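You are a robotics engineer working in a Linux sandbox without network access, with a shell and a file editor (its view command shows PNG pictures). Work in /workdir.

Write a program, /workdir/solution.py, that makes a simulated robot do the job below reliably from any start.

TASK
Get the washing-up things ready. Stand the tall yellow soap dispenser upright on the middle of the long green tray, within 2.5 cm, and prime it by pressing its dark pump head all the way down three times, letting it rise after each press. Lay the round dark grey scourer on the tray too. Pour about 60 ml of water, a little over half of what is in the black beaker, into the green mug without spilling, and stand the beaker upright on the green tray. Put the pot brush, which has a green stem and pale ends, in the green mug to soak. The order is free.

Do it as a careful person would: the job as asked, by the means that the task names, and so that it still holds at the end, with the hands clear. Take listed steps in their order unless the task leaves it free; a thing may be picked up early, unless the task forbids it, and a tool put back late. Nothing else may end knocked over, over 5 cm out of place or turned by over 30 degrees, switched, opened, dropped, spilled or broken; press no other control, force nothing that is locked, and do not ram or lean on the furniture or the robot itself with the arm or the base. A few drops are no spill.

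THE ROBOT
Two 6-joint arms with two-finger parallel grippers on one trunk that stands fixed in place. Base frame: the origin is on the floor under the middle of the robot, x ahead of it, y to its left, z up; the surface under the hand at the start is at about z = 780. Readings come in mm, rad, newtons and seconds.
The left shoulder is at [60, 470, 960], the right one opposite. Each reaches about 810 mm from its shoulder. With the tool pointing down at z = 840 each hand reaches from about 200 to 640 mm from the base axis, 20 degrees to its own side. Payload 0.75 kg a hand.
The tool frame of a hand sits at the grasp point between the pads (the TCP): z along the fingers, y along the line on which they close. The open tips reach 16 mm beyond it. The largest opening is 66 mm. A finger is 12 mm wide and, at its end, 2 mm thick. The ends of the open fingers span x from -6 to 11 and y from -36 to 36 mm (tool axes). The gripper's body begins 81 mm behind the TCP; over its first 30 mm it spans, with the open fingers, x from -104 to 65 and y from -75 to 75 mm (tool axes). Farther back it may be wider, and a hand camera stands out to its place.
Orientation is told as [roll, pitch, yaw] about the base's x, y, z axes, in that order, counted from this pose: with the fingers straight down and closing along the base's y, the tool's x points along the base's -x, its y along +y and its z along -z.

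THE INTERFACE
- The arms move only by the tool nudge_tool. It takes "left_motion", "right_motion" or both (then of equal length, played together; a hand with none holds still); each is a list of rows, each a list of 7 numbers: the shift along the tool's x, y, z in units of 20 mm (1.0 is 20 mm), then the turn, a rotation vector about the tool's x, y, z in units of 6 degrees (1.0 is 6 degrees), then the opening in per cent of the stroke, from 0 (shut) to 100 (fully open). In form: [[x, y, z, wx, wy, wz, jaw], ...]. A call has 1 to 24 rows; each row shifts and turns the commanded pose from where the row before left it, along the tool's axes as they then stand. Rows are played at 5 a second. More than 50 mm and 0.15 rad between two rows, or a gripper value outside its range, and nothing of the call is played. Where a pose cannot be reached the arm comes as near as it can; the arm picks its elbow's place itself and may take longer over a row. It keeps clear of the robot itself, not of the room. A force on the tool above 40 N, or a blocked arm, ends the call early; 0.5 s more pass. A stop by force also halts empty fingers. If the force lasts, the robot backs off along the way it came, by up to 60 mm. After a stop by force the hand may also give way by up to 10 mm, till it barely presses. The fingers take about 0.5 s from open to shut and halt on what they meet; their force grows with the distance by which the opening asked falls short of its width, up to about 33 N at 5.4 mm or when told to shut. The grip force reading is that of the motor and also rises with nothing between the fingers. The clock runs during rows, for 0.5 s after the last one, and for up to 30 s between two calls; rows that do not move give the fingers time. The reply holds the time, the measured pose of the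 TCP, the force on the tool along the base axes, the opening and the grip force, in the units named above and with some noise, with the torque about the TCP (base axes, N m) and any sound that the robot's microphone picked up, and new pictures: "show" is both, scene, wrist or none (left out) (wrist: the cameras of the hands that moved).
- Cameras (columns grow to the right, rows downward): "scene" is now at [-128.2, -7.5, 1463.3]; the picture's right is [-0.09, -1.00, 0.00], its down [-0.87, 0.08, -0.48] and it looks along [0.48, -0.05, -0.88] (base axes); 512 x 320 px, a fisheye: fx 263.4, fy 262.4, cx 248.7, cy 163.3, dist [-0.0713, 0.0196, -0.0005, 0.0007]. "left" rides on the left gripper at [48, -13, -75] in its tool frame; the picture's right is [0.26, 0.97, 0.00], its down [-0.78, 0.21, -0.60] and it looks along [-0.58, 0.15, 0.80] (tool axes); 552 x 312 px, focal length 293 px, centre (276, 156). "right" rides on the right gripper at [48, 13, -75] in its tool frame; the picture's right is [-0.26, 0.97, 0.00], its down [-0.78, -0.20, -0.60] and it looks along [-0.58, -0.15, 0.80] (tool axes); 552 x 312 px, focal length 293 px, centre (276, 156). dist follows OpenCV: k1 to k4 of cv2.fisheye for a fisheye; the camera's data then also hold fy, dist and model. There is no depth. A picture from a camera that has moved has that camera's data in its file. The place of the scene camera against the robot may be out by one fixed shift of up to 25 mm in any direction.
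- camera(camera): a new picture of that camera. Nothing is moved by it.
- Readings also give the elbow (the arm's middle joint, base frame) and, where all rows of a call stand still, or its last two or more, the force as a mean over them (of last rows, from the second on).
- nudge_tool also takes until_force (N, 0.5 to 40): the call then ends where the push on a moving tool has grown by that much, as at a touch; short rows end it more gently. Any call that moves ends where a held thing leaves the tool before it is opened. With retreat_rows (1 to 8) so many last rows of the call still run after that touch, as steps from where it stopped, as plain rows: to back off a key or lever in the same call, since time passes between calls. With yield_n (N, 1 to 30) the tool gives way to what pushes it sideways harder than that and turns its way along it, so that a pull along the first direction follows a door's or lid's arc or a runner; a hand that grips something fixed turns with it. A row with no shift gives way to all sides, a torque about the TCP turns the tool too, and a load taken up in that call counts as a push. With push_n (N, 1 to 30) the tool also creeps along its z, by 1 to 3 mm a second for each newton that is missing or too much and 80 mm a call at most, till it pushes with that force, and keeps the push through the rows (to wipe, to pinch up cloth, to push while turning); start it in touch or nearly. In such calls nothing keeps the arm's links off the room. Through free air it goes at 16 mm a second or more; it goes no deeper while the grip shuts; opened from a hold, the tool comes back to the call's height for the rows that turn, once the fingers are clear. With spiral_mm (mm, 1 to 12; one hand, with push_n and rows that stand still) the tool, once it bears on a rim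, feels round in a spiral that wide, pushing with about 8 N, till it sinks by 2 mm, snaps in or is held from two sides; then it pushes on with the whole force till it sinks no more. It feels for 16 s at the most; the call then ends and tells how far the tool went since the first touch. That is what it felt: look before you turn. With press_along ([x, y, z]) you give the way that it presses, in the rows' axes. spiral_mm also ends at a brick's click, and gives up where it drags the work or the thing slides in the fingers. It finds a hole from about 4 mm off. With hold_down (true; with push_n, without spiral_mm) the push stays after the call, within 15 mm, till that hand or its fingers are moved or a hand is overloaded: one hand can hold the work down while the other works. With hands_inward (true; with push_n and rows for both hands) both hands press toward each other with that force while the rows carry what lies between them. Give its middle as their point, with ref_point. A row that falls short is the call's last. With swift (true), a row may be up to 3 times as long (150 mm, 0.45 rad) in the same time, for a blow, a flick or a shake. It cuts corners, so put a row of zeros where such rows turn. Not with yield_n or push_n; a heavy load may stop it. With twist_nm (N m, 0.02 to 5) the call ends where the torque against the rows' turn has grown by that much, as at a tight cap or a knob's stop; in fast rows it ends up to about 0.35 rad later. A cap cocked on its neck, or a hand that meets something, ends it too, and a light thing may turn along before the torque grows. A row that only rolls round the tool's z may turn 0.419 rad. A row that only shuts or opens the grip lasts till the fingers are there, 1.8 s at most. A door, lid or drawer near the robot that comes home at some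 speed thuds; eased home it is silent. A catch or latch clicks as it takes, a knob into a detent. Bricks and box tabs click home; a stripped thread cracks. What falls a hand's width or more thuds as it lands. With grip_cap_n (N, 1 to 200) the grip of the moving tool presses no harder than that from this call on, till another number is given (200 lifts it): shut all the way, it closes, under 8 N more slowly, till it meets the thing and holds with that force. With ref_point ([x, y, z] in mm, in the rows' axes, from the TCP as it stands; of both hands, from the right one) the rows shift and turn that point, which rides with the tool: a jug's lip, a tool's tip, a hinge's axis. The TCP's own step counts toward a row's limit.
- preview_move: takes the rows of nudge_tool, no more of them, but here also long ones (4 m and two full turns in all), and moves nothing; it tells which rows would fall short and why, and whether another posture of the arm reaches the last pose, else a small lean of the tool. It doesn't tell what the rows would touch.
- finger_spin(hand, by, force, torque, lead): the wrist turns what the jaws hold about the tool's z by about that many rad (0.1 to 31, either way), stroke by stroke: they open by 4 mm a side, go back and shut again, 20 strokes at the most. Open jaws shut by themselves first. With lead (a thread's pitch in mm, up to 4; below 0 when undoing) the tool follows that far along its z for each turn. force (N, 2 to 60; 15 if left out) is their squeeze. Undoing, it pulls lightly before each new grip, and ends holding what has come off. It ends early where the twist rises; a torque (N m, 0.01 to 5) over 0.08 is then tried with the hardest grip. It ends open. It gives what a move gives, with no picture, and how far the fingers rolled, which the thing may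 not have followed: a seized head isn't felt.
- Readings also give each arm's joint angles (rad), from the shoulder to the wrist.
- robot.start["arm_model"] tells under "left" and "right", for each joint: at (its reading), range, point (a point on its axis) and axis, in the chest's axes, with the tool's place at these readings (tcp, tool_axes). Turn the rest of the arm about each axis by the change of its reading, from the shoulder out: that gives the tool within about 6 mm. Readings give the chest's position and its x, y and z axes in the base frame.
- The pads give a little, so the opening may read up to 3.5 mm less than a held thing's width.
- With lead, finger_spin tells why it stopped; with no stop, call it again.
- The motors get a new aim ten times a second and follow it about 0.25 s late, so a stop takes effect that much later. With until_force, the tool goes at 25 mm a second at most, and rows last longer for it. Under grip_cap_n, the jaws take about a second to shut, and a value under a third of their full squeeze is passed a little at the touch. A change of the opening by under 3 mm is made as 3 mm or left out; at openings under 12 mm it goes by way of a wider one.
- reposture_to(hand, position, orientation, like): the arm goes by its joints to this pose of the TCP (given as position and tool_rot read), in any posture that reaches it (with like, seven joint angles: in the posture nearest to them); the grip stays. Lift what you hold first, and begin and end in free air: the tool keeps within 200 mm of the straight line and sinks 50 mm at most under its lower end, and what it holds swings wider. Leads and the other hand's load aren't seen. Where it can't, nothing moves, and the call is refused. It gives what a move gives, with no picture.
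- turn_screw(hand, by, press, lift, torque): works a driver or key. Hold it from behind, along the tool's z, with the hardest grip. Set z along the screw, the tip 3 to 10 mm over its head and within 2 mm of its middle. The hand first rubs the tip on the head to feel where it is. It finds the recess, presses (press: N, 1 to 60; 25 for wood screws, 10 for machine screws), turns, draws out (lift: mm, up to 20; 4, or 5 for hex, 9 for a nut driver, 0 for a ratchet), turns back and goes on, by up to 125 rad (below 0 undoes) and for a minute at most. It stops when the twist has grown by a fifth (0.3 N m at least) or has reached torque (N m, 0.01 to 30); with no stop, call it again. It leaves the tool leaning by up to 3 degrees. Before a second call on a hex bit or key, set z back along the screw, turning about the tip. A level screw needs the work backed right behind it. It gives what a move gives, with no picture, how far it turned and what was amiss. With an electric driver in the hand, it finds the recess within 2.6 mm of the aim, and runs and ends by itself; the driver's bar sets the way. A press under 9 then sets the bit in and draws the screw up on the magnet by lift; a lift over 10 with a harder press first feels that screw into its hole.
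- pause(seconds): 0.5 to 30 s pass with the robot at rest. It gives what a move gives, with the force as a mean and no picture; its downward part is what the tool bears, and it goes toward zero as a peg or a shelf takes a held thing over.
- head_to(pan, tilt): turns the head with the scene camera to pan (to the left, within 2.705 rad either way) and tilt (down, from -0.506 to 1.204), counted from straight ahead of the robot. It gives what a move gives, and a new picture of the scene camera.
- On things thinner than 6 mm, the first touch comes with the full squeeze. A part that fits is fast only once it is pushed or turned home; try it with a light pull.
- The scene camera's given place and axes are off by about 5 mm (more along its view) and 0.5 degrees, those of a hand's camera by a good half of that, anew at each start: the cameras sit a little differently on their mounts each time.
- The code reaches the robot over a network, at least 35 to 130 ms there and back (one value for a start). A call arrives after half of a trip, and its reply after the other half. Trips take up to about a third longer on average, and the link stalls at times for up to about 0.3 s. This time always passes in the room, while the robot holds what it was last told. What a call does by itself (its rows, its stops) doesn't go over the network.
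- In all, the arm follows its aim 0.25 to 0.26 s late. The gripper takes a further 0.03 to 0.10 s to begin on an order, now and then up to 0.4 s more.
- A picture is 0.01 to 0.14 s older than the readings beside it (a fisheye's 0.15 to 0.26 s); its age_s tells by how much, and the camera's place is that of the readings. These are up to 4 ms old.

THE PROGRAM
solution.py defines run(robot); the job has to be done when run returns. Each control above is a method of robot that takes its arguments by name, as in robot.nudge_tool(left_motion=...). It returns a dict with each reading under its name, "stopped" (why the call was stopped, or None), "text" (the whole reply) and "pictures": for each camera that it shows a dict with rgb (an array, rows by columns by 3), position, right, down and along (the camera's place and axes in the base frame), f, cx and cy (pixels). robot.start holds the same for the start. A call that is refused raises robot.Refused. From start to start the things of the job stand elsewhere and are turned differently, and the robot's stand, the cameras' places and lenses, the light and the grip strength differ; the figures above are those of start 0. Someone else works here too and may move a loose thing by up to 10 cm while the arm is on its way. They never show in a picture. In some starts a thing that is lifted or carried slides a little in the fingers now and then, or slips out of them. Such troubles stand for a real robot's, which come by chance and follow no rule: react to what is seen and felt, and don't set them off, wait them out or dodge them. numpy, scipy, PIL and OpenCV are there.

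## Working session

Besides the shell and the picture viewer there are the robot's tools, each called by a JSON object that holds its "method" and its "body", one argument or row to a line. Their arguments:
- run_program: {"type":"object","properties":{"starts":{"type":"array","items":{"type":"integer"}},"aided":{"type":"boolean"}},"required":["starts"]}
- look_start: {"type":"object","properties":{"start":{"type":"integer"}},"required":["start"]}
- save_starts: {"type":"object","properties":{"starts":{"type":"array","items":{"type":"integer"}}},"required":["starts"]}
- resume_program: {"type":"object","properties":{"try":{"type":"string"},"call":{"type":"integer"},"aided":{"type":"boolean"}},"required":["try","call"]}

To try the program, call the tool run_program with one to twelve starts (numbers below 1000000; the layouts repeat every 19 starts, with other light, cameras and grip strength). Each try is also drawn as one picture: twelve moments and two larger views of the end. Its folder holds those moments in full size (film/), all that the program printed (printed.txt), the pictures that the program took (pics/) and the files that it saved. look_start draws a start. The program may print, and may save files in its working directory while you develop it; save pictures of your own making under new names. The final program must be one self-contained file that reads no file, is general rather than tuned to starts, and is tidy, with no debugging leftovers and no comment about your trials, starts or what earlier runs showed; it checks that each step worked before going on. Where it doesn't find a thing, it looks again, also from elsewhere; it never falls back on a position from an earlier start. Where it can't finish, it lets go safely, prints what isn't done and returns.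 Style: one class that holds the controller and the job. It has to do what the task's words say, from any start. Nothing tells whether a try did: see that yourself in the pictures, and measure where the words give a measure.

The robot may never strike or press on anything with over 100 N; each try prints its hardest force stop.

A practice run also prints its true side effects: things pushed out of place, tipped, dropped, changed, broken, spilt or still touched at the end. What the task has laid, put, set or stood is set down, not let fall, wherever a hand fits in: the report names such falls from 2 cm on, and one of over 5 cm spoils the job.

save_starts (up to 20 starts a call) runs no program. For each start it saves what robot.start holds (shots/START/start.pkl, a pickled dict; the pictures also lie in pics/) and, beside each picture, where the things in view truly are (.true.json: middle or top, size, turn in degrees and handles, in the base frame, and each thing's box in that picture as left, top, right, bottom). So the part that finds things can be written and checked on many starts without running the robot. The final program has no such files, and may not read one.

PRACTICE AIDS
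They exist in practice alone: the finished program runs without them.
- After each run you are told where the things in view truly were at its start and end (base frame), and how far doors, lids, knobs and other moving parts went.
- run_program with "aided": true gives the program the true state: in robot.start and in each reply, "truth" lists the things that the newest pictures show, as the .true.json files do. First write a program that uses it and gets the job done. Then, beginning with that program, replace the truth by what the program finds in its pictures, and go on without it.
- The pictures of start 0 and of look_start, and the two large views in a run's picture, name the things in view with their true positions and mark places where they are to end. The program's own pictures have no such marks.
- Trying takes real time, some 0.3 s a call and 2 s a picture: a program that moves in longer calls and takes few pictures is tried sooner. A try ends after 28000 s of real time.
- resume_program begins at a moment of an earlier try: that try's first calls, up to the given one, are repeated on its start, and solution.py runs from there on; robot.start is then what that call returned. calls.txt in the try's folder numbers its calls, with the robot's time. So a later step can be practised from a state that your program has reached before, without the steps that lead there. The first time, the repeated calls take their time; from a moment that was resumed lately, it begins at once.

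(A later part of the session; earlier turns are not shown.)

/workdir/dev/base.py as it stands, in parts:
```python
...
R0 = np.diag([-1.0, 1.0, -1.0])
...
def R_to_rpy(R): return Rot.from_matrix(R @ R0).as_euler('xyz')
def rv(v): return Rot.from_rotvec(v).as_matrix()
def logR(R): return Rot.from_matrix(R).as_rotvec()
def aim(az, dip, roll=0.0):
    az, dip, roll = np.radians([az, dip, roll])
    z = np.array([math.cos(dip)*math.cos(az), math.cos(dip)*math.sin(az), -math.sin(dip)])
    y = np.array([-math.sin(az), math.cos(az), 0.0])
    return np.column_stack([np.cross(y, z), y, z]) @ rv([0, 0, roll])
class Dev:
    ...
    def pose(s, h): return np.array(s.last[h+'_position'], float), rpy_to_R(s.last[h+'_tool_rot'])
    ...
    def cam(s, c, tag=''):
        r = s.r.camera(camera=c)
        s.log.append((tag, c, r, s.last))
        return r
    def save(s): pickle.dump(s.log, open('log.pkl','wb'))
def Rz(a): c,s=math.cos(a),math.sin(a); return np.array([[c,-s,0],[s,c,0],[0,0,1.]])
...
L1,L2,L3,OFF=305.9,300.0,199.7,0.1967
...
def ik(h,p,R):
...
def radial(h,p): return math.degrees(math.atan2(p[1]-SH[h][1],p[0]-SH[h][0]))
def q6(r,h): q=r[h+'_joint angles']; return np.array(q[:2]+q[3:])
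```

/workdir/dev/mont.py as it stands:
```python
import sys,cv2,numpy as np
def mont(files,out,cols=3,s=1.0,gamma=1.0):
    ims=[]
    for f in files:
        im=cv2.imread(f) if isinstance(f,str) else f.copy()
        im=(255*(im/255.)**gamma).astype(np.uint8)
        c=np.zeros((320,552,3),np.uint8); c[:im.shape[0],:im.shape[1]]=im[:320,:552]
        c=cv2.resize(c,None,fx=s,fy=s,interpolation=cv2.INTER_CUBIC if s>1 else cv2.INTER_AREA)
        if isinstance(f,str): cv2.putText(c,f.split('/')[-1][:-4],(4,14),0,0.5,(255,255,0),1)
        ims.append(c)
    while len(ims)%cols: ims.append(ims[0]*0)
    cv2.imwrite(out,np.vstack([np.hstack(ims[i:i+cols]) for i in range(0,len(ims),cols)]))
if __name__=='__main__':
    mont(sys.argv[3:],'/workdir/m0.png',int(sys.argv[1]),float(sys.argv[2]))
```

View /workdir/m0.png

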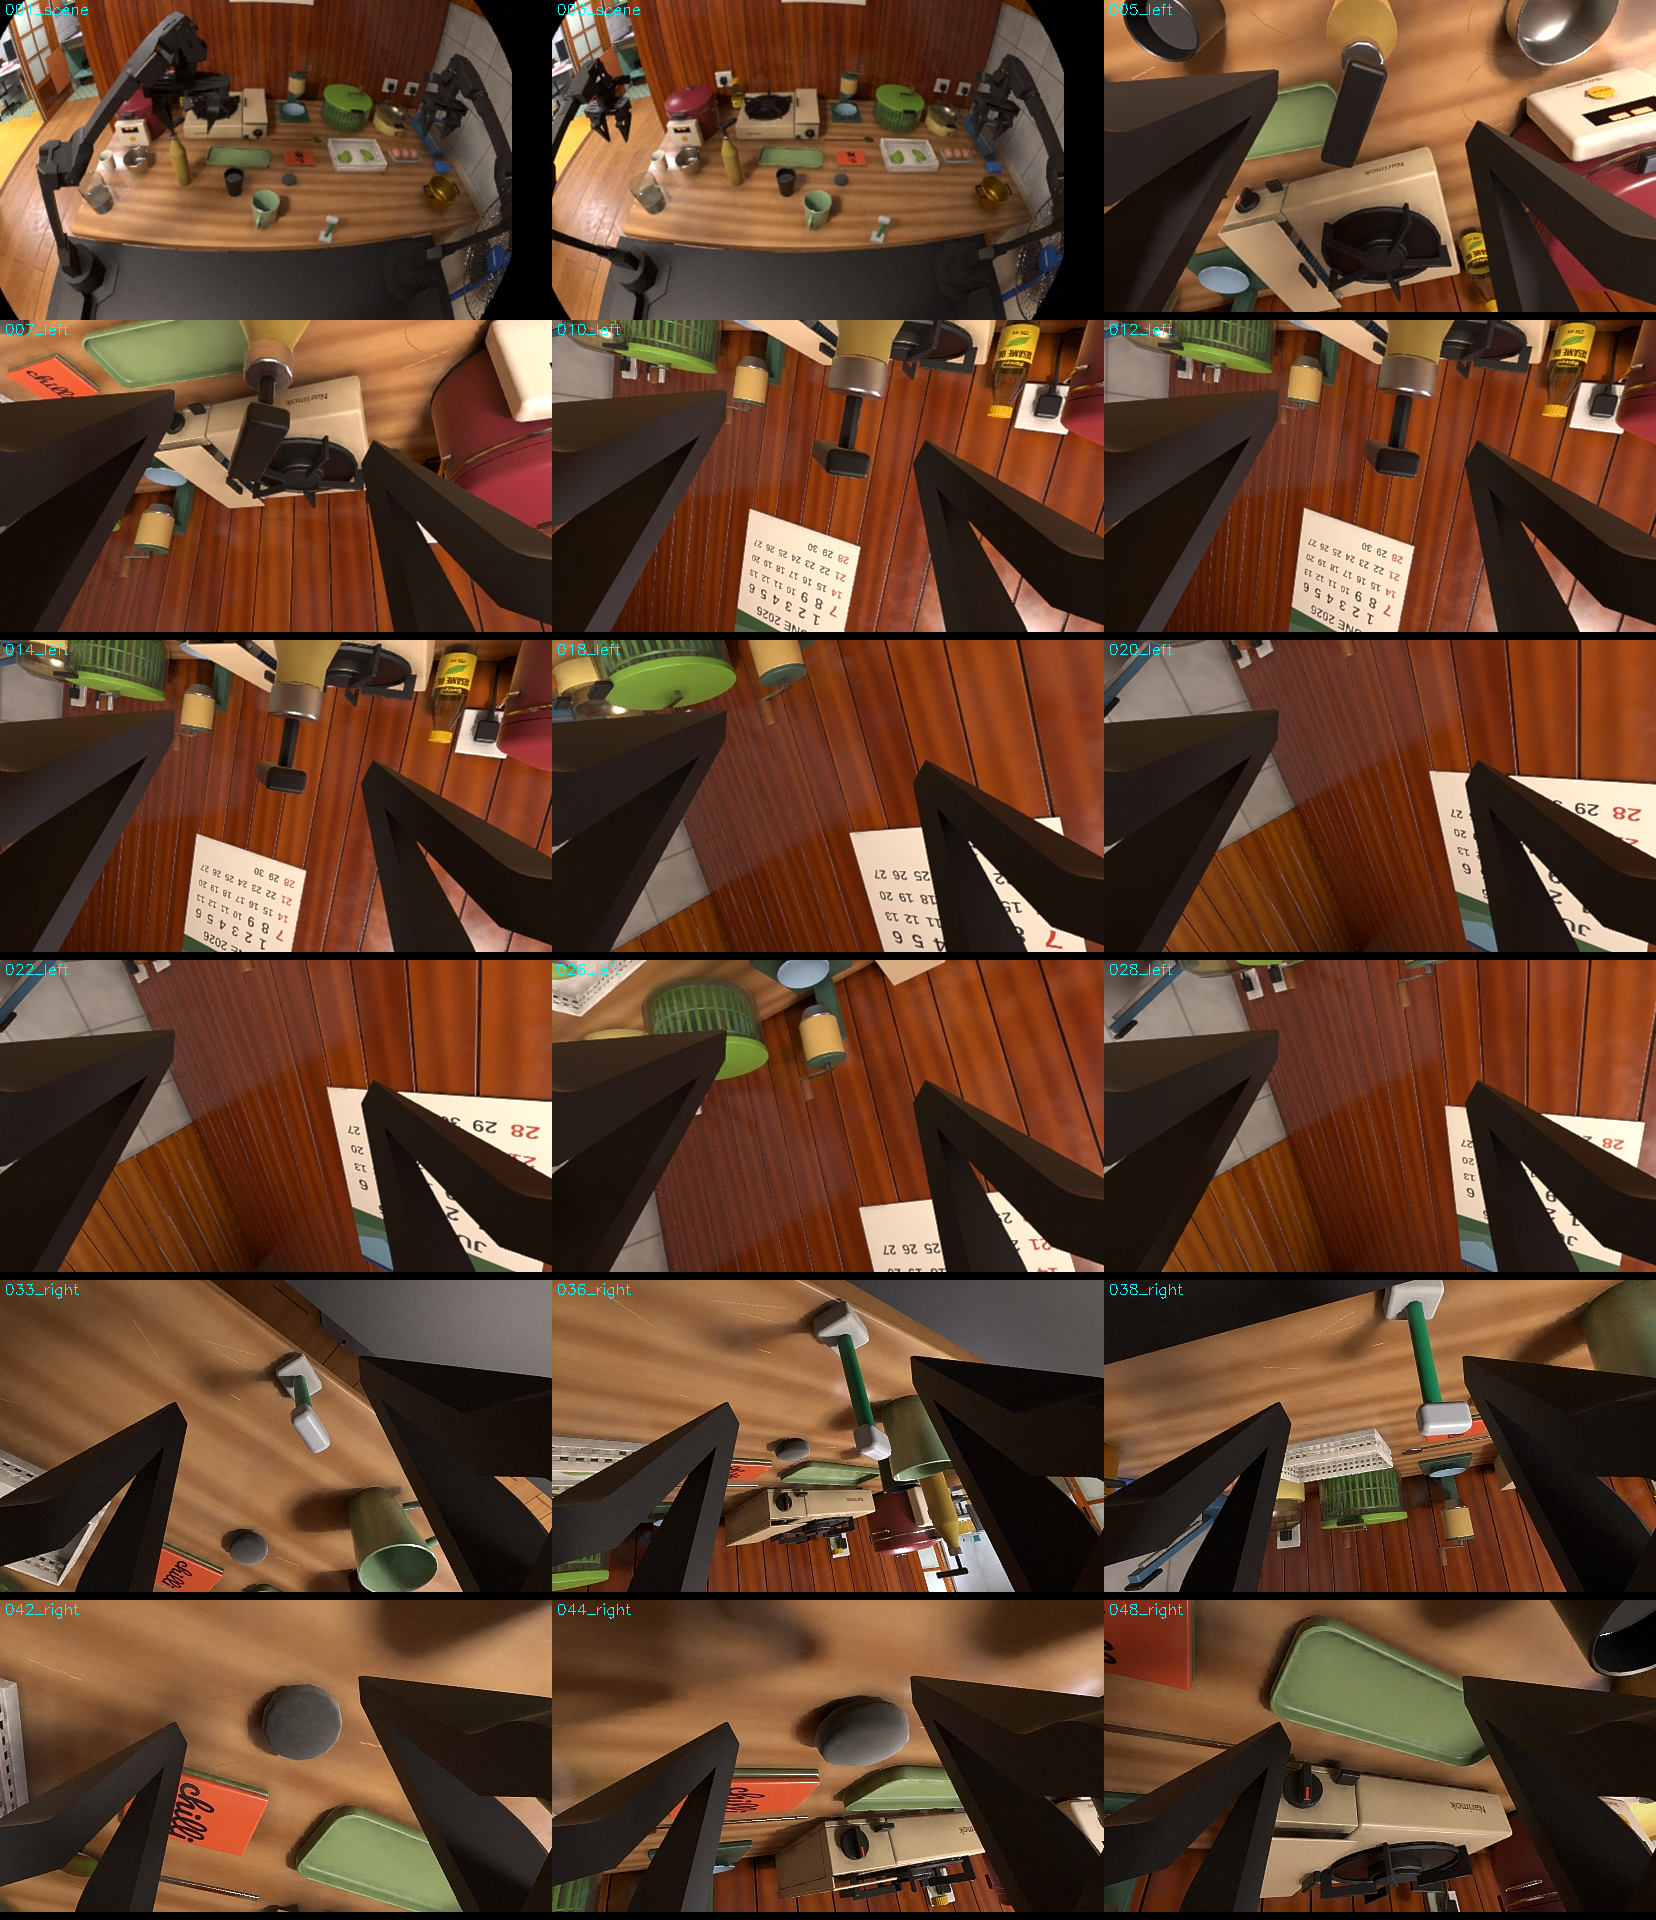

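```bash
cd /workdir
cat >> dev/base.py <<'E'
def repo(d,h,p,R,flip=None):
    qs=ik(h,np.array(p,float),R)
    if not qs: print('no ik',p); return False
    q0=q6(d.last,h); q=min(qs,key=lambda q: abs(q[3])+abs(q[5])) if flip is None else qs[flip]
    t=d.last['t']
    try: d.last=d.r.reposture_to(hand=h,position=[float(x) for x in p],orientation=[float(x) for x in R_to_rpy(R)],like=[float(x) for x in [q[0],q[1],0,*q[2:]]])
    except d.r.Refused as e: print('refused',e); return False
    d.cmd[h]=(np.array(p,float),R); P,Q=d.pose(h)
    print(h,'repo',np.array(p),'err',P-p,np.degrees(logR(Q@R.T)),'dq',np.degrees(q6(d.last,h)-q),'dt %.1f'%(d.last['t']-t),d.last['stopped'])
    return True
E
cat > dev/e3.py <<'E'
def run(robot):
    d = Dev(robot)
    T = {t['name']: np.array(t['centre']) for t in robot.start['truth']}
    def view(h, name, daz, dip, back, off=(0,0,0), side=0, roll=0):
        tg = T[name]+off
        R = aim(radial(h,tg)+daz, dip, roll)
        p = tg - R[:,2]*back + R[:,0]*side
        if repo(d,h,p,R): d.cam(h, name)
    robot.head_to(pan=0.0, tilt=0.8)
    repo(d,'left', [300,470,1150], aim(0,90)); print(d.last['text'])
    d.cam('scene')
    view('left','soap dispenser',0,75,220,side=130)
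    view('left','soap dispenser',0,45,170,side=80)
    view('left','soap pump',0,10,70,off=(-14,10,-40),side=10)
    print(robot.preview_move(left_motion=[[0,0,0,1,0,0,100]]*4)['text'])
    view('left','soap pump',0,25,70,side=25)
    print(robot.preview_move(left_motion=[[0,0,0,1,0,0,100]]*4)['text'])
    print(robot.preview_move(left_motion=[[0,0,0,.2,0,0,100]]*20)['text'])
    print(robot.preview_move(left_motion=[[0,.5,0,0,0,0,100]]*4)['text'])
    d.last=robot.nudge_tool(left_motion=[[0,0,0,1,0,0,100]]*4); print(d.last['text'], list(d.last.keys()))
    repo(d,'left', [300,300,1150], aim(-40,90))
    view('left','beaker',-20,100,130,side=80)
    view('left','beaker',-20,90,130,side=50)
    view('left','beaker',-20,70,110,side=40)
    view('left','beaker',-20,55,110,side=30)
    view('left','beaker',-10,40,90,side=0,off=(0,0,15))
    repo(d,'left', [300,150,1000], aim(-50,70))
    view('left','tea mug',0,90,140,side=60)
    view('left','tea mug',0,60,140,side=50)
    repo(d,'left', [300,150,1000], aim(-50,70))
    view('left','sponge tray',-15,65,190,side=90)
    repo(d,'left', [300,300,1150], aim(-40,90))
    repo(d,'left', [300,470,1150], aim(0,90))
    view('right','tea mug',0,110,160,side=90)
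    view('right','beaker',-10,70,170,side=60)
    view('right','beaker',-20,45,110,side=0,off=(0,0,15),roll=-150)
    view('right','sponge tray',0,65,220,side=90)
    d.save()
E
cat dev/base.py dev/e3.py > solution.py
```

```text
(no output)
```

{"method": "run_program", "body": {
  "starts": [0],
  "aided": true
}}

```text
start 0: the program ran to its end; ended at 44 s after 45 calls; force stops 0; side effects: soap pump tipped; picture: runs/005_start0/film.png
truly, at the start (base frame, mm): soap dispenser middle [476.0, 229.0, 887.0], turned 54.0 degrees; sponge tray middle [587.0, 39.0, 788.0], turned -96.0 degrees; soap pump middle [490.0, 219.0, 1024.0], slid to -0.0 (shut 0.0, open 14.0); steel scourer middle [471.0, -138.0, 793.0], turned 129.0 degrees; beaker middle [431.0, 49.0, 823.0], turned -144.0 degrees; tea mug middle [306.0, -39.0, 828.0], turned 158.0 degrees; pot brush middle [238.0, -229.0, 839.0], turned -111.0 degrees; small pot middle [350.0, -750.0, 818.0], turned -90.0 degrees
truly, at the end (base frame, mm): soap dispenser middle [568.0, 299.0, 807.0], turned 129.0 degrees; sponge tray middle [587.0, 39.0, 788.0], turned -96.0 degrees; soap pump middle [685.0, 370.0, 800.0], slid to -0.0 (shut 0.0, open 14.0); steel scourer middle [471.0, -138.0, 793.0], turned 129.0 degrees; beaker middle [431.0, 49.0, 823.0], turned -144.0 degrees; tea mug middle [306.0, -39.0, 828.0], turned 158.0 degrees; pot brush middle [238.0, -229.0, 839.0], turned -111.0 degrees; chilli pouch middle [580.0, -190.0, 790.0], turned 0.0 degrees; kelp pouch middle [580.0, -190.0, 783.0], turned 0.0 degrees; table stove knob middle [686.0, -35.0, 822.0], turned to 0.0 degrees (shut 0.0, open 150.0); cartridge lock lever middle [683.0, 11.0, 806.0], slid to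 27.7 (shut 0.0, open 28.0); water jug middle [350.0, 510.0, 845.0], turned -90.0 degrees; long spoon middle [695.0, -198.0, 783.0], turned -90.0 degrees; lettuce leaf middle [590.0, -380.0, 790.0], turned -10.0 degrees; cartridge cover middle [830.0, -27.0, 870.0], turned to -0.0 degrees (shut 0.0, open 115.0); gas cartridge middle [828.0, -20.0, 829.0], turned -90.0 degrees
truly, parts that move: soap pump slides from 0 (shut) to 14 (open) mm: -0 at the start, -0 to -0 on the way, -0 at the end; rice cooker cook key slides from 0 (shut) to 2 (open) mm: -0 at the start, -0 to -0 on the way, -0 at the end; cartridge lock lever slides from 0 (shut) to 28 (open) mm: 27.7 at the start, 27.7 to 27.7 on the way, 27.7 at the end; table stove knob turns from 0 (shut) to 150 (open) degrees: 0 at the start, 0 to 0 on the way, 0 at the end; rice cooker lid turns from 0 (shut) to 100 (open) degrees: -0 at the start, -0 to -0 on the way, -0 at the end; cartridge cover turns from 0 (shut) to 115 (open) degrees: -0 at the start, -0 to -0 on the way, -0 at the end
eft hand out of reach, approached as far as the arm can', 'right_position', 'right_tool_rot', 'right_force', 'right_torque', 'right_width', 'right_grasp_force', 'right_joint angles', 'right_elbow', "left joints allow a turn about the tool's z of", 'chest position', 'chest axes', 'head pan, tilt', 'truth', 'pictures']
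left repo [ 300  300 1150] err [ 0.   1.1 -4.9] [0.51 0.25 0.29] dq [-0.02  0.05  0.9  -0.29 -0.41  0.11] dt 3.0 None
left repo [410.5  101.34 964.92] err [-1.8   3.46 -7.02] [1.02 1.25 0.35] dq [-0.22  0.52  0.7   0.23  0.47  0.04] dt 1.8 None
left repo [412.77  95.56 953.  ] err [ -0.77   0.04 -23.9 ] [2.22 2.04 0.11] dq [ 0.1   3.11 -0.79 -0.11  0.68  0.13] dt 1.2 None
left repo [403.57 119.03 912.69] err [ -2.57   1.17 -19.89] [ 1.76  1.8  -0.15] dq [ 0.18  2.43 -0.11 -0.24  0.23  0.08] dt 1.6 None
left repo [399.03 130.63 895.9 ] err [ -3.13   1.07 -18.  ] [ 1.81  1.94 -0.45] dq [ 0.16  2.33 -0.52 -1.21  0.83  0.95] dt 1.4 None
left repo [395.09 107.85 895.85] err [  0.31   2.65 -17.55] [1.42 1.37 0.55] dq [-0.08  2.18 -0.17  0.69  0.43 -0.44] dt 3.0 None
left repo [ 300  150 1000] err [ -0.3   2.8 -18.3] [2.11 1.41 0.07] dq [-0.2   1.88  0.88 -0.15 -0.2  -0.14] dt 2.4 None
left repo [279.89  15.02 968.  ] err [ 0.11  3.08 -7.  ] [0.72 0.22 0.32] dq [-0.09  0.07  1.21 -0.11 -0.57  0.11] dt 1.6 None
left repo [256.7   63.01 924.24] err [ -0.6    1.29 -16.14] [ 2.15  1.04 -0.08] dq [ 0.02  2.26 -0.42  0.11  0.62 -0.17] dt 2.0 None
left repo [ 300  150 1000] err [ -2.5   0.5 -18.6] [ 1.97  1.58 -0.17] dq [ 0.2   1.99  0.76  0.08 -0.31 -0.02] dt 1.4 None
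left repo [492.49 170.41 922.16] err [-2.19  1.29  0.94] [ 0.61 -0.14 -0.68] dq [ 0.14 -0.4   0.31 -0.55  0.29 -0.31] dt 1.3 None
left repo [ 300  300 1150] err [  4.   -2.7 -12.5] [ 0.9   1.87 -0.21] dq [-0.19  1.65  0.78  0.29 -0.35 -0.41] dt 2.1 None
left repo [ 300  470 1150] err [ 5.9 -1.9 -4.5] [ 0.01  1.15 -0.63] dq [ 0.52  1.6  -0.46 -0.11 -0.03 -0.17] dt 1.5 None
right repo [ 291.2   -64.92 1009.13] err [ 1.2  -2.28 -6.03] [-0.94  0.54 -0.35] dq [-0.3   0.45  0.62  0.11  0.03  0.11] dt 2.0 None
right repo [349.23 -31.19 962.23] err [ -2.03  -0.01 -23.03] [-2.4   1.66  0.18] dq [ 0.09  2.69 -0.46  0.21  0.68 -0.21] dt 2.0 None
right repo [366.85   5.01 915.78] err [ 1.95 -1.41 -2.88] [-0.19  0.19 -0.56] dq [-0.16  0.37 -0.06 -0.22  0.14  0.52] dt 2.2 None
right repo [461.45 -82.26 949.35] err [-2.65 -1.94 -8.55] [-0.87  0.37  0.52] dq [ 0.11  0.38  0.92 -0.17 -0.28 -0.4 ] dt 1.9 None
```

```bash
cd /workdir; head -62 runs/005_start0/printed.txt | grep -v "^right_\|^chest\|^head\|elbow\|torque" | cut -c1-400;  python3 dev/mont.py 3 1 $(ls runs/005_start0/pics/*.png | tail -n +6)
```

```text
left repo [ 300  470 1150] err [ 4.4 -1.1 -4.3] [-0.    1.43  0.11] dq [ 0.29  1.48 -0.46  0.    0.37  0.4 ] dt 3.2 None
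t: 3.2
left_position: [304.4, 468.9, 1145.7]
left_tool_rot: [0.0, 0.025, 0.002]
left_force: [11.4, -1.1, 10.7]
left_width: 66.0
left_grasp_force: 0.0
left_joint angles: [0.005, -0.325, 0.0, 1.618, 0.0, 1.873, 0.007]
left repo [ 318.08  320.49 1065.86] err [ 2.22  0.51 -5.46] [0.75 1.54 0.43] dq [-0.29  1.5  -0.47  0.    0.75  0.11] dt 1.5 None
left repo [323.04 317.62 950.64] err [-0.14 -0.12 -5.44] [0.79 1.03 0.05] dq [ 0.11  1.27 -0.32 -0.8   0.47  0.8 ] dt 2.1 None
left repo [414.85 264.43 986.31] err [-3.65  1.77 -6.01] [ 0.6   0.93 -0.23] dq [-0.06 -0.1   0.72 -0.4   0.5   0.11] dt 2.0 None
every row is in reach
left repo [ 426.09  256.31 1030.93] err [ -1.19   0.99 -18.63] [ 1.27  2.01 -0.17] dq [-0.08  1.71  0.82 -1.78 -0.07  1.49] dt 1.8 None
left hand would fall short: row 1, 2 (row 1: the arm can't take that pose from this posture; short by 0.0 mm and 0.087 rad; another posture of the arm reaches the last pose)
every row is in reach
every row is in reach
t: 11.7
left_position: [424.3, 256.6, 1013.2]
left_tool_rot: [-0.002, -1.093, -0.532]
left_force: [2.4, -1.0, -9.7]
left_width: 66.0
left_grasp_force: 0.1
left_joint angles: [0.527, -0.223, 0.0, 2.36, -0.094, -0.087, 0.089]
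left hand out of reach, approached as far as the arm can: row 1 (row 1: the arm can't take that pose from this posture; short by 0.0 mm and 0.087 rad)
left joints allow a turn about the tool's z of: [3.491, -2.967]
left repo [ 300  300 1150] err [ 0.   1.1 -4.9] [0.51 0.25 0.29] dq [-0.02  0.05  0.9  -0.29 -0.41  0.11] dt 3.0 None
left repo [410.5  101.34 964.92] err [-1.8   3.46 -7.02] [1.02 1.25 0.35] dq [-0.22  0.52  0.7   0.23  0.47  0.04] dt 1.8 None
left repo [412.77  95.56 953.  ] err [ -0.77   0.04 -23.9 ] [2.22 2.04 0.11] dq [ 0.1   3.11 -0.79 -0.11  0.68  0.13] dt 1.2 None
left repo [403.57 119.03 912.69] err [ -2.57   1.17 -19.89] [ 1.76  1.8  -0.15] dq [ 0.18  2.43 -0.11 -0.24  0.23  0.08] dt 1.6 None
left repo [399.03 130.63 895.9 ] err [ -3.13   1.07 -18.  ] [ 1.81  1.94 -0.45] dq [ 0.16  2.33 -0.52 -1.21  0.83  0.95] dt 1.4 None
left repo [395.09 107.85 895.85] err [  0.31   2.65 -17.55] [1.42 1.37 0.55] dq [-0.08  2.18 -0.17  0.69  0.43 -0.44] dt 3.0 None
left repo [ 300  150 1000] err [ -0.3   2.8 -18.3] [2.11 1.41 0.07] dq [-0.2   1.88  0.88 -0.15 -0.2  -0.14] dt 2.4 None
left repo [279.89  15.02 968.  ] err [ 0.11  3.08 -7.  ] [0.72 0.22 0.32] dq [-0.09  0.07  1.21 -0.11 -0.57  0.11] dt 1.6 None
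left repo [256.7   63.01 924.24] err [ -0.6    1.29 -16.14] [ 2.15  1.04 -0.08] dq [ 0.02  2.26 -0.42  0.11  0.62 -0.17] dt 2.0 None
left repo [ 300  150 1000] err [ -2.5   0.5 -18.6] [ 1.97  1.58 -0.17] dq [ 0.2   1.99  0.76  0.08 -0.31 -0.02] dt 1.4 None
left repo [492.49 170.41 922.16] err [-2.19  1.29  0.94] [ 0.61 -0.14 -0.68] dq [ 0.14 -0.4   0.31 -0.55  0.29 -0.31] dt 1.3 None
```

View /workdir/m0.png

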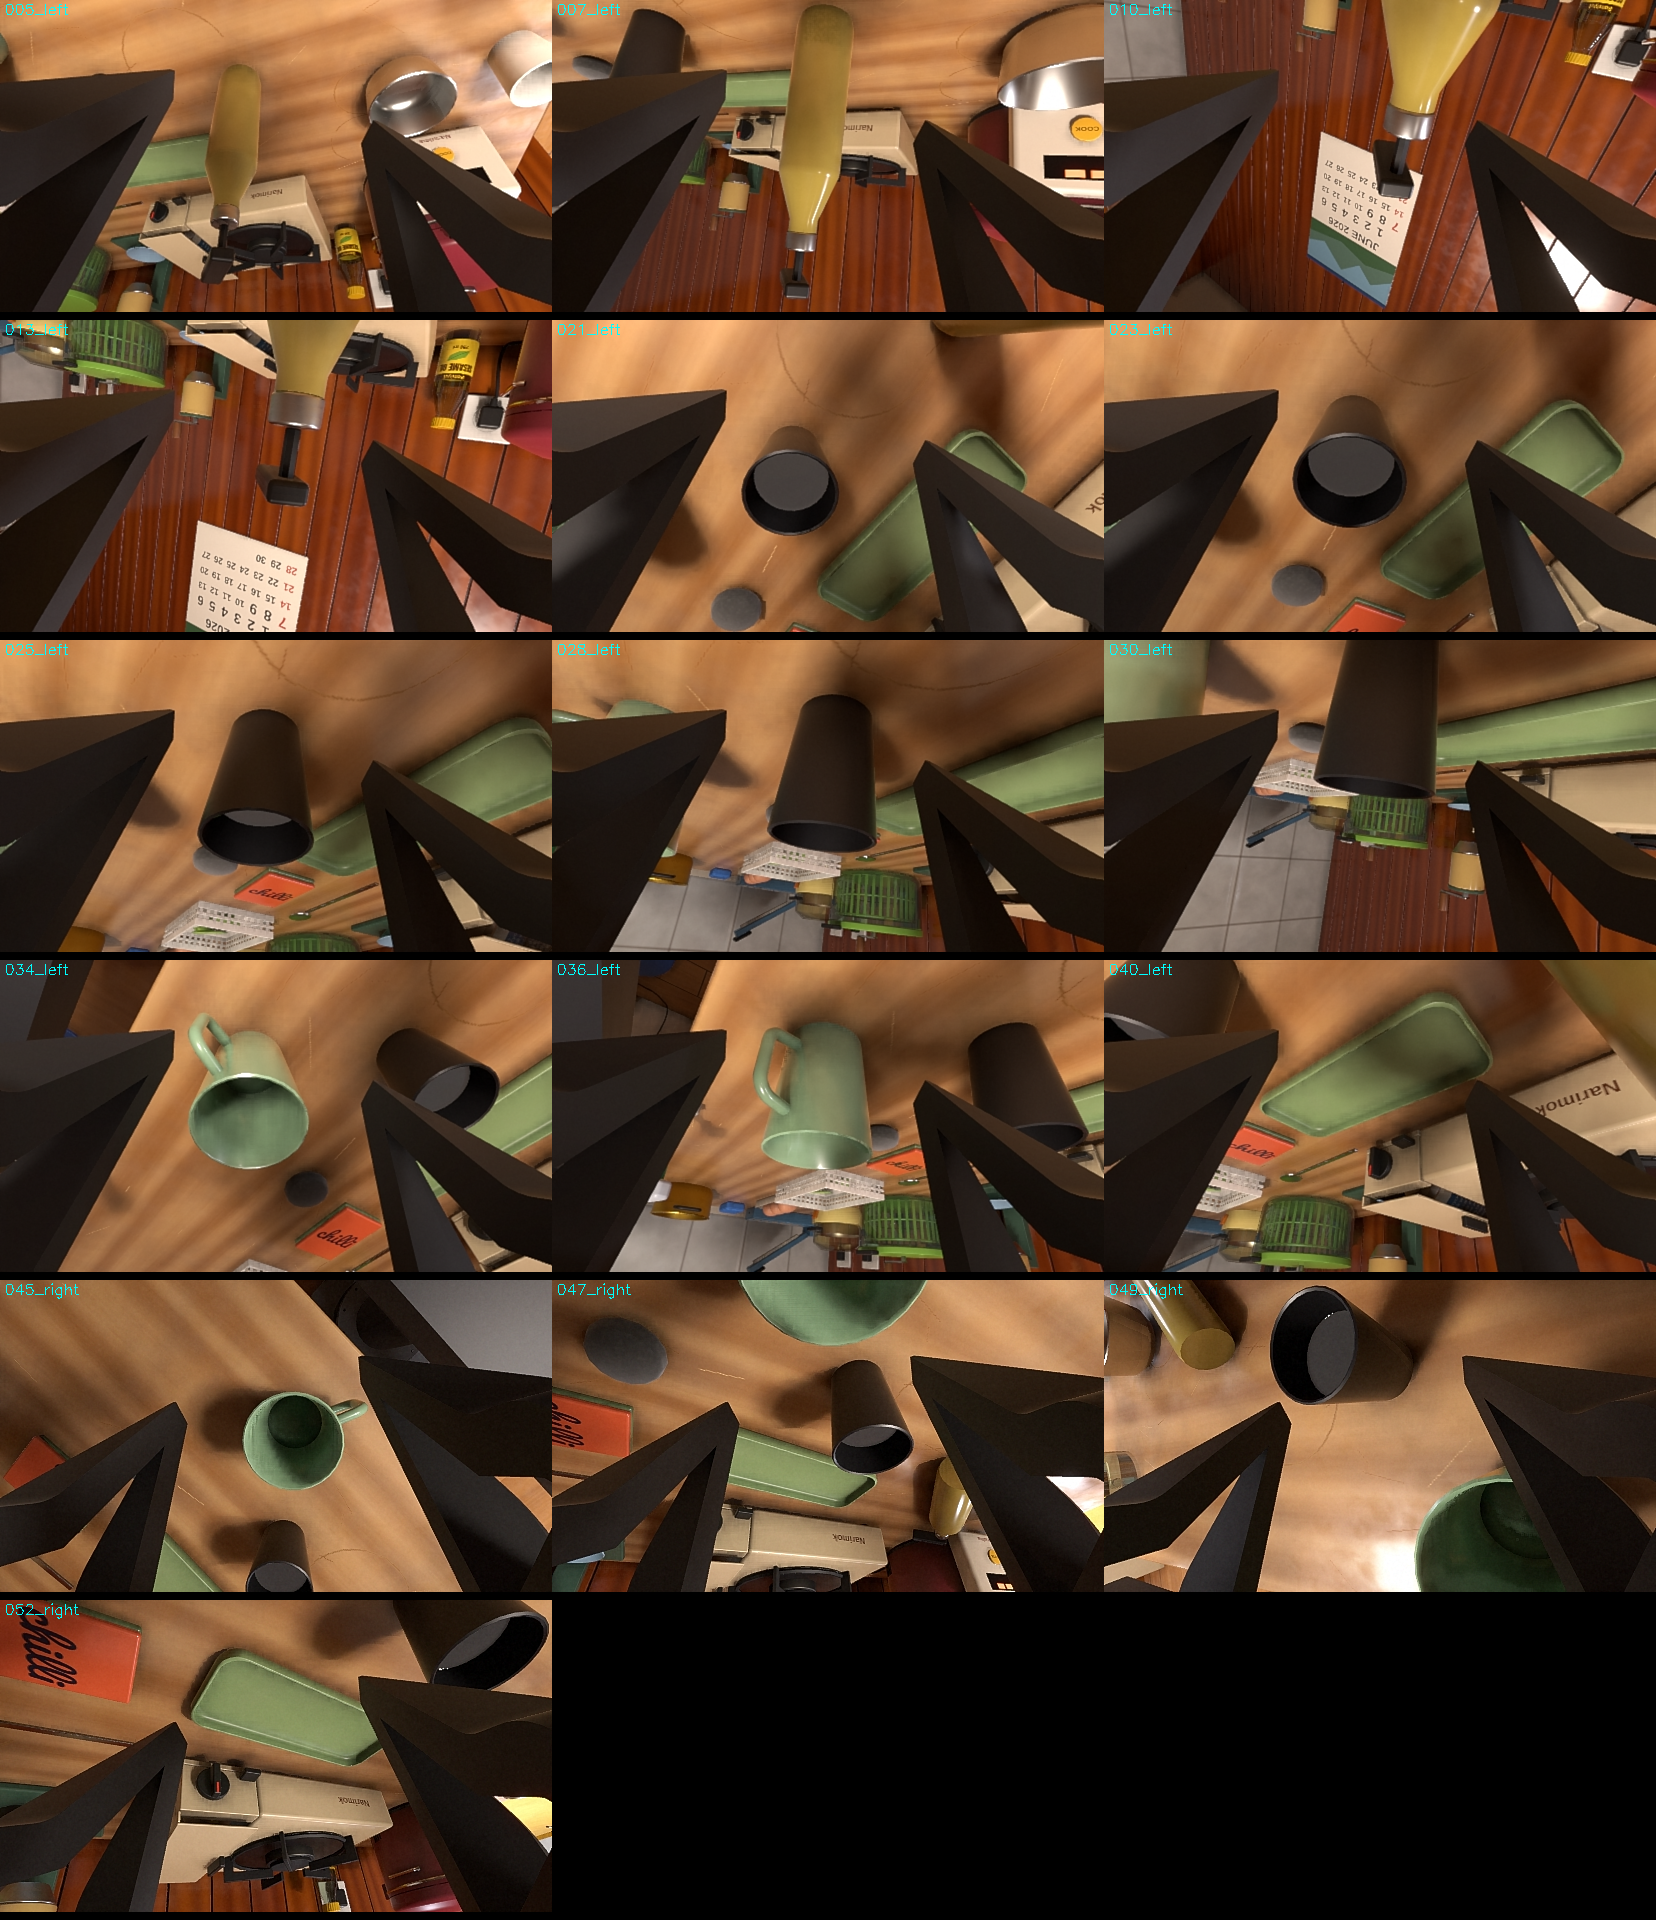

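```bash
cd /workdir
cat > dev/vis0.py <<'E'
import math, pickle, json, sys
import numpy as np, cv2
from scipy.spatial.transform import Rotation as Rot
from scipy.optimize import least_squares
sys.path.insert(0,'/workdir/dev')
from base import rv, logR, Rz, rpy_to_R, q6, fk
np.set_printoptions(precision=2, suppress=True, linewidth=200)
class View:
    def __init__(s,p):
        s.rgb=p['rgb']; s.C=np.array(p['position'],float)
        u,_,vt=np.linalg.svd(np.column_stack([p['right'],p['down'],p['along']])); s.R=u@vt
        s.f=np.array([p['f'],p.get('fy',p['f'])]); s.c=np.array([p['cx'],p['cy']]); s.k=p.get('dist')
        s.C0,s.R0=s.C.copy(),s.R.copy()
    def setd(s,d): s.C=s.C0+d[:3]; s.R=rv(d[3:])@s.R0
    def pix(s,n):
        if s.k is not None:
            r=np.linalg.norm(n,axis=-1,keepdims=True)+1e-9; t=np.arctan(r); t2=t*t
            n=n/r*t*(1+t2*(s.k[0]+t2*(s.k[1]+t2*(s.k[2]+t2*s.k[3]))))
        return n*s.f+s.c-0.5
    def project(s,P):
        X=(P-s.C)@s.R; return s.pix(X[...,:2]/X[...,2:])
def lathe(prof,n=72):
    a=np.arange(n)*2*np.pi/n
    return np.vstack([np.column_stack([r*np.cos(a),r*np.sin(a),np.full(n,z)]) for r,z in prof])
def slab(prof,c=(0,0)):
    a=np.linspace(0,np.pi/2,7); out=[]
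    for hx,hy,r,z in prof:
        for sx in(-1,1):
            for sy in(-1,1): out.append(np.column_stack([c[0]+sx*(hx-r+r*np.cos(a)),c[1]+sy*(hy-r+r*np.sin(a)),np.full(7,z)]))
    return np.vstack(out)
def rbox(hx,hy,z0,z1,r,c=(0,0)):
    return slab([(hx-r*(1-math.cos(t)),hy-r*(1-math.cos(t)),max(r*math.cos(t),0.01),z) for t in (0,.5,1,1.57) for z in (z0+r*(1-math.sin(t)),z1-r*(1-math.sin(t)))],c)
P0=dict(b_r0=24,b_r1=32,m_r0=36,m_r1=40,s_r0=20,s_r1=27.5,s_z=7,s_r2=20,t_x0=114,t_y0=42,t_r=18,t_x1=120,t_y1=47.5,
        d_r=28,d_z=150,d_rn=12,d_zn=195,d_rc=13,d_zc=201,br_h=20,br_x=16,br_y=12,br_r=5.5,br_tx=15,br_ty=8,br_tz=104,p_y=8,p_l=27,p_z=237)
def shapes(p):
    return {'beaker':[lathe([(p['b_r0'],0),(p['b_r1'],85)])],
     'tea mug':[lathe([(p['m_r0'],0),(p['m_r1'],95)])],
     'steel scourer':[lathe([(p['s_r0'],0),(p['s_r1'],p['s_z']),(p['s_r1'],26-p['s_z']),(p['s_r2'],26)])],
     'sponge tray':[slab([(p['t_x0'],p['t_y0'],p['t_r']-4,0),(p['t_x1'],p['t_y1'],p['t_r'],16)])],
     'soap dispenser':[lathe([(p['d_r'],0),(p['d_r'],p['d_z']),(p['d_rn'],p['d_zn'])]),lathe([(p['d_rn'],p['d_zn']),(p['d_rn'],p['d_zc'])]),lathe([(p['d_rc'],p['d_zc']),(p['d_rc'],215)]),rbox(p['p_y'],p['p_l'],p['p_z'],251,3,(0,-17.5))],
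     'pot brush':[slab([(21,16,4,0),(p['br_x'],p['br_y'],4,p['br_h'])]),lathe([(p['br_r'],p['br_h']),(p['br_r'],p['br_tz'])],24),rbox(p['br_tx'],p['br_ty'],p['br_tz'],118,4)]}
def place(t):
    c=np.array(t['centre'],float); R=Rz(math.radians(t['yaw'])); c[2]=780
    if t['name']=='tea mug': c=c-R[:,0]*15
    return c,R
def hull(v,P):
    X=(P-v.C)@v.R
    if X[:,2].min()<10: return None
    n=X[:,:2]/X[:,2:]; i=cv2.convexHull((n*1000).astype(np.float32),returnPoints=False)[:,0]
    return P[i],n[i],X[i,2]
def contour(v,P,step=3):
    h=hull(v,P)
    if h is None: return None
    Q,n,z=h; j=np.roll(np.arange(len(Q)),-1); L=np.linalg.norm(n[j]-n,axis=1)*v.f[0]; cum=np.r_[0,np.cumsum(L)]
    t=np.arange(0.5,cum[-1],step); k=np.searchsorted(cum,t,'right')-1; a=(t-cum[k])/L[k]
    b=(a/z[j[k]])/((1-a)/z[k]+a/z[j[k]]); S=Q[k]+(Q[j[k]]-Q[k])*b[:,None]
    u=v.project(S); d=Q[j[k]]-Q[k]; d/=np.linalg.norm(d,axis=1,keepdims=True); T=v.project(S+d*.1)-u; T/=np.linalg.norm(T,axis=1,keepdims=True)
    return S,u,np.column_stack([T[:,1],-T[:,0]])
NAMES=['beaker','tea mug','steel scourer','sponge tray','soap dispenser','pot brush']
def load_shots(i,c):
    s=pickle.load(open(f'/workdir/shots/{i}/start.pkl','rb')); v=View(s['pictures'][c]); v.read=s; v.cam=c; v.tag=f's{i}{c}'
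    v.truth={t['name']:t for t in json.load(open(f'/workdir/shots/{i}/pics/000_{c}.true.json'))['things']}; return v
def boxfit(v,SH):
    def res(d):
        v.setd(d); r=[d[:3]/15,d[3:]/(0.01 if v.cam=='scene' else .08)]
        for n in ['beaker','steel scourer','sponge tray','pot brush']:
            t=v.truth.get(n)
            if t and 'box' in t:
                c,R=place(t); u=v.project(np.vstack(SH[n])@R.T+c); r.append((np.r_[u.min(0),u.max(0)]+.5-t['box'])/.7)
        return np.concatenate(r)
    o=least_squares(res,np.zeros(6),loss='cauchy',x_scale=[1,1,1,.002,.002,.002]); v.setd(o.x); return o.x
def draw(v,SH,s=2,names=NAMES):
    im=cv2.resize(v.rgb[...,::-1],None,fx=s,fy=s,interpolation=cv2.INTER_CUBIC)
    for n in names:
        if n in v.truth:
            c,R=place(v.truth[n])
            for P in SH[n]:
                k=contour(v,P@R.T+c,2)
                if k:
                    for u in k[1]:
                        if 0<u[0]<v.rgb.shape[1]-1 and 0<u[1]<v.rgb.shape[0]-1: im[int((u[1]+.5)*s),int((u[0]+.5)*s)]=(255,255,0)
    return im
E
cat > dev/a1.py <<'E'
from vis0 import *
SH=shapes(P0)
for i in range(19):
    v=load_shots(i,'scene'); d=boxfit(v,SH)
    # shift of a point in the middle of the work area
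    P=np.array([450,0,800.]); X=(P-v.C)@v.R; r=v.R0@X; Q=v.C0+r*(800-v.C0[2])/r[2]
    print(i,d[:3],np.degrees(d[3:]),'err on table',Q-P, v.f, v.c)
E
cd dev; python3 a1.py
```

```text
0 [-12.18   1.96  -3.35] [ 0.41  0.05 -0.56] err on table [16.18 -0.8   0.  ] [263.4 262.4] [248.7 163.3]
1 [-0.78 11.17 -7.6 ] [ 0.11 -0.02 -0.31] err on table [ 6.09 -9.59  0.  ] [263.4 262.4] [248.7 163.3]
2 [  7.53  17.34 -12.54] [ 0.16 -0.44 -0.35] err on table [ -5.32 -15.67   0.  ] [263.4 262.4] [248.7 163.3]
3 [-10.3    0.74  -4.72] [ 0.22  0.18 -0.23] err on table [18.77 -1.18  0.  ] [263.4 262.4] [248.7 163.3]
4 [-5.13 -8.48 -8.45] [-0.51  0.18  0.04] err on table [16.77 14.17  0.  ] [263.4 262.4] [248.7 163.3]
5 [ -1.92 -11.63 -10.18] [-0.06  0.15 -0.09] err on table [14.25 13.23  0.  ] [263.4 262.4] [248.7 163.3]
6 [ 1.33 -0.67 -4.41] [-0.17  0.1  -0.53] err on table [4.76 7.72 0.  ] [263.4 262.4] [248.7 163.3]
7 [22.45  0.85 -6.28] [ 0.39 -0.05  0.17] err on table [-18.3  -7.1   0. ] [263.4 262.4] [248.7 163.3]
8 [ 7.14 -5.65  4.64] [ 0.12 -0.39 -0.24] err on table [-18.52   6.47   0.  ] [263.4 262.4] [248.7 163.3]
9 [-7.7   3.86 -3.32] [ 0.35  0.34 -0.19] err on table [17.34 -6.18  0.  ] [263.4 262.4] [248.7 163.3]
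10 [-13.22 -11.86 -12.99] [-0.13 -0.1  -0.53] err on table [21.9  19.83  0.  ] [263.4 262.4] [248.7 163.3]
11 [-13.99  -1.81 -22.13] [ 0.23 -0.07 -0.19] err on table [31.48  2.13  0.  ] [263.4 262.4] [248.7 163.3]
12 [  5.59  10.38 -10.58] [0.14 0.04 0.  ] err on table [  3.47 -11.66   0.  ] [263.4 262.4] [248.7 163.3]
13 [ 11.94 -13.66 -13.86] [-0.09 -0.14 -0.12] err on table [-3.54 16.6   0.  ] [263.4 262.4] [248.7 163.3]
14 [-7.33  2.16 -6.43] [-0.01 -0.1   0.12] err on table [11.07 -3.44  0.  ] [263.4 262.4] [248.7 163.3]
15 [-7.47 -4.81 -0.08] [0.06 0.06 0.26] err on table [8.67 1.54 0.  ] [263.4 262.4] [248.7 163.3]
16 [ 5.28  7.23 -0.13] [ 0.5  -0.18 -0.09] err on table [ -8.61 -12.32   0.  ] [263.4 262.4] [248.7 163.3]
17 [-13.74  -3.39 -12.5 ] [-0.01  0.28 -0.08] err on table [29.8  4.3  0. ] [263.4 262.4] [248.7 163.3]
18 [  8.13  11.31 -32.41] [-0.14 -0.13  0.07] err on table [ 14.66 -12.73   0.  ] [263.4 262.4] [248.7 163.3]
```

```bash
cd /workdir/dev; cat >> vis0.py <<'E'
def load_log(run):
    out=[]
    for k,(tag,c,r,last) in enumerate(pickle.load(open(f'/workdir/runs/{run}/log.pkl','rb'))):
        v=View(r['pictures'][c]); v.read=last; v.cam=c; v.tag=f'{run[:3]}_{k}{c}'; v.truth={t['name']:t for t in r['truth']}; v.what=tag
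        for n in list(v.truth):
            if v.truth[n].get('tilt',0)>3: del v.truth[n]
        out.append(v)
    return out
# open fingers in the picture, by hand
FING={'left':[np.array([[-5,84],[176,68],[176,102],[36,316],[-5,316]]),np.array([[372,118],[556,215],[556,316],[383,316],[358,144]])]}
FING['right']=[np.column_stack([551-p[:,0],p[:,1]+3]) for p in FING['left']]
def fmask(v,m=10):
    M=np.zeros(v.rgb.shape[:2],np.uint8)
    if v.cam!='scene':
        for p in FING[v.cam]: cv2.fillPoly(M,[p.astype(np.int32)],1)
        M=cv2.dilate(M,np.ones((2*m+1,2*m+1),np.uint8))
    return M
def feat(v):
    if not hasattr(v,'F'):
        L=np.log(cv2.GaussianBlur(v.rgb.astype(np.float32),(0,0),0.6)+12)
        v.F=np.dstack([0.6*L.mean(2),1.5*(L[...,0]-L[...,1]),1.2*(L[...,2]-L[...,1])]); v.lin=v.rgb.astype(np.float32)
    return v.F
def sample(img,u,n,offs):
    t=np.column_stack([-n[:,1],n[:,0]]); acc=0
    for a in (-1,0,1):
        g=(u[:,None]+n[:,None]*offs[None,:,None]+a*t[:,None]).astype(np.float32)
        acc=acc+cv2.remap(img,g[...,0],g[...,1],cv2.INTER_LINEAR,borderMode=cv2.BORDER_REPLICATE)
    return acc/3
def edges(v,u,n,K):
    offs=np.arange(-K-3,K+3.01,0.5); F=sample(feat(v),u,n,offs); G=np.linalg.norm(F[:,6:]-F[:,:-6],axis=2)[:,3:-3]; o=offs[6:-6]
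    k=np.argmax(G*np.exp(-.5*(o/K)**2),1); g=G[np.arange(len(u)),k]
    u1=u+n*o[k][:,None]; o2=np.arange(-2.5,2.51,.5); C=sample(v.lin,u1,n,o2); a,b=C[:,:2].mean(1),C[:,-2:].mean(1)
    w=np.clip(((C-b[:,None])*(a-b)[:,None]).sum(2)/(((a-b)**2).sum(1)[:,None]+1),0,1)
    return u1+n*((w.sum(1)*.5-2.75))[:,None],g
def visible(v,SH,step=3):
    parts=[]
    for n in NAMES:
        if n in v.truth:
            c,R=place(v.truth[n])
            for j,P in enumerate(SH[n]):
                W=P@R.T+c; k=contour(v,W,step)
                if k and len(k[0])>3: parts.append((n,j,k,np.linalg.norm(W.mean(0)-v.C)))
    H,Wd=v.rgb.shape[:2]; M=fmask(v); out=[]
    for n,j,(S,u,nn),d in parts:
        ok=(u[:,0]>4)&(u[:,0]<Wd-5)&(u[:,1]>4)&(u[:,1]<H-5)
        ok[ok]=M[u[ok,1].astype(int),u[ok,0].astype(int)]==0
        for n2,j2,k2,d2 in parts:
            if (n2,j2)!=(n,j) and (n2==n or d2<d):
                poly=k2[1].astype(np.float32)
                ok[ok]=[cv2.pointPolygonTest(poly,(float(a),float(b)),True)<-2 for a,b in u[ok]]
        if ok.sum()>2: out.append((n,j,S[ok],u[ok],nn[ok]))
    return out
def getd(v): return np.r_[v.C-v.C0,logR(v.R@v.R0.T)]
def edgefit(v,SH,Ks=(6,4,3,2,2)):
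    for K in Ks:
        V=visible(v,SH)
        if not V: return None
        S,u,n=[np.vstack([x[i] for x in V]) for i in (2,3,4)]; m,g=edges(v,u,n,K); w=np.clip(g/.3,0,1)
        def res(d): v.setd(d); return np.r_[((v.project(S)-m)*n).sum(1)*w/(K/4),d[:3]/15,d[3:]/.08]
        o=least_squares(res,getd(v),loss='cauchy',x_scale=[1,1,1,.002,.002,.002]); v.setd(o.x)
    return np.median(np.abs(((v.project(S)-m)*n).sum(1)))
E
cat > a2.py <<'E'
from vis0 import *
from mont import mont
SH=shapes(P0)
vs=load_log('004_start0')+load_log('005_start0')
vs=[v for v in vs if v.cam!='scene' and any('box' in v.truth.get(n,{}) for n in ['beaker','steel scourer','sponge tray','pot brush'])]
for v in vs:
    # coarse: rotation by chamfer score
    V=visible(v,SH)
    if not V: continue
    S,u,n=[np.vstack([x[i] for x in V]) for i in (2,3,4)]; best=(-1,)
    F=feat(v)
    for a in np.arange(-5,5.1,.5):
        for b in np.arange(-5,5.1,.5):
            v.setd(np.r_[0,0,0,v.R0@np.radians([a,b,0])]); X=sample(F,v.project(S),n,np.array([-2.5,2.5]))
            sc=np.minimum(np.linalg.norm(X[:,0]-X[:,1],axis=1),.5).mean()
            if sc>best[0]: best=(sc,getd(v))
    v.setd(best[1]); e=edgefit(v,SH); d=getd(v)
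    print(v.tag,v.what,d[:3],np.degrees(d[3:]),e)
pickle.dump(vs,open('vs.pkl','wb'))
mont([draw(v,SH,1) for v in vs][:18],'../m0.png',3,1)
E
python3 a2.py
```

```text
Traceback (most recent call last):
  File "/workdir/dev/a2.py", line 20, in <module>
    mont([draw(v,SH,1) for v in vs][:18],'../m0.png',3,1)
    ~~~~^^^^^^^^^^^^^^^^^^^^^^^^^^^^^^^^^^^^^^^^^^^^^^^^^
  File "/workdir/dev/mont.py", line 12, in mont
    cv2.imwrite(out,np.vstack([np.hstack(ims[i:i+cols]) for i in range(0,len(ims),cols)]))
                    ~~~~~~~~~^^^^^^^^^^^^^^^^^^^^^^^^^^^^^^^^^^^^^^^^^^^^^^^^^^^^^^^^^^^^
ValueError: need at least one array to concatenate
```

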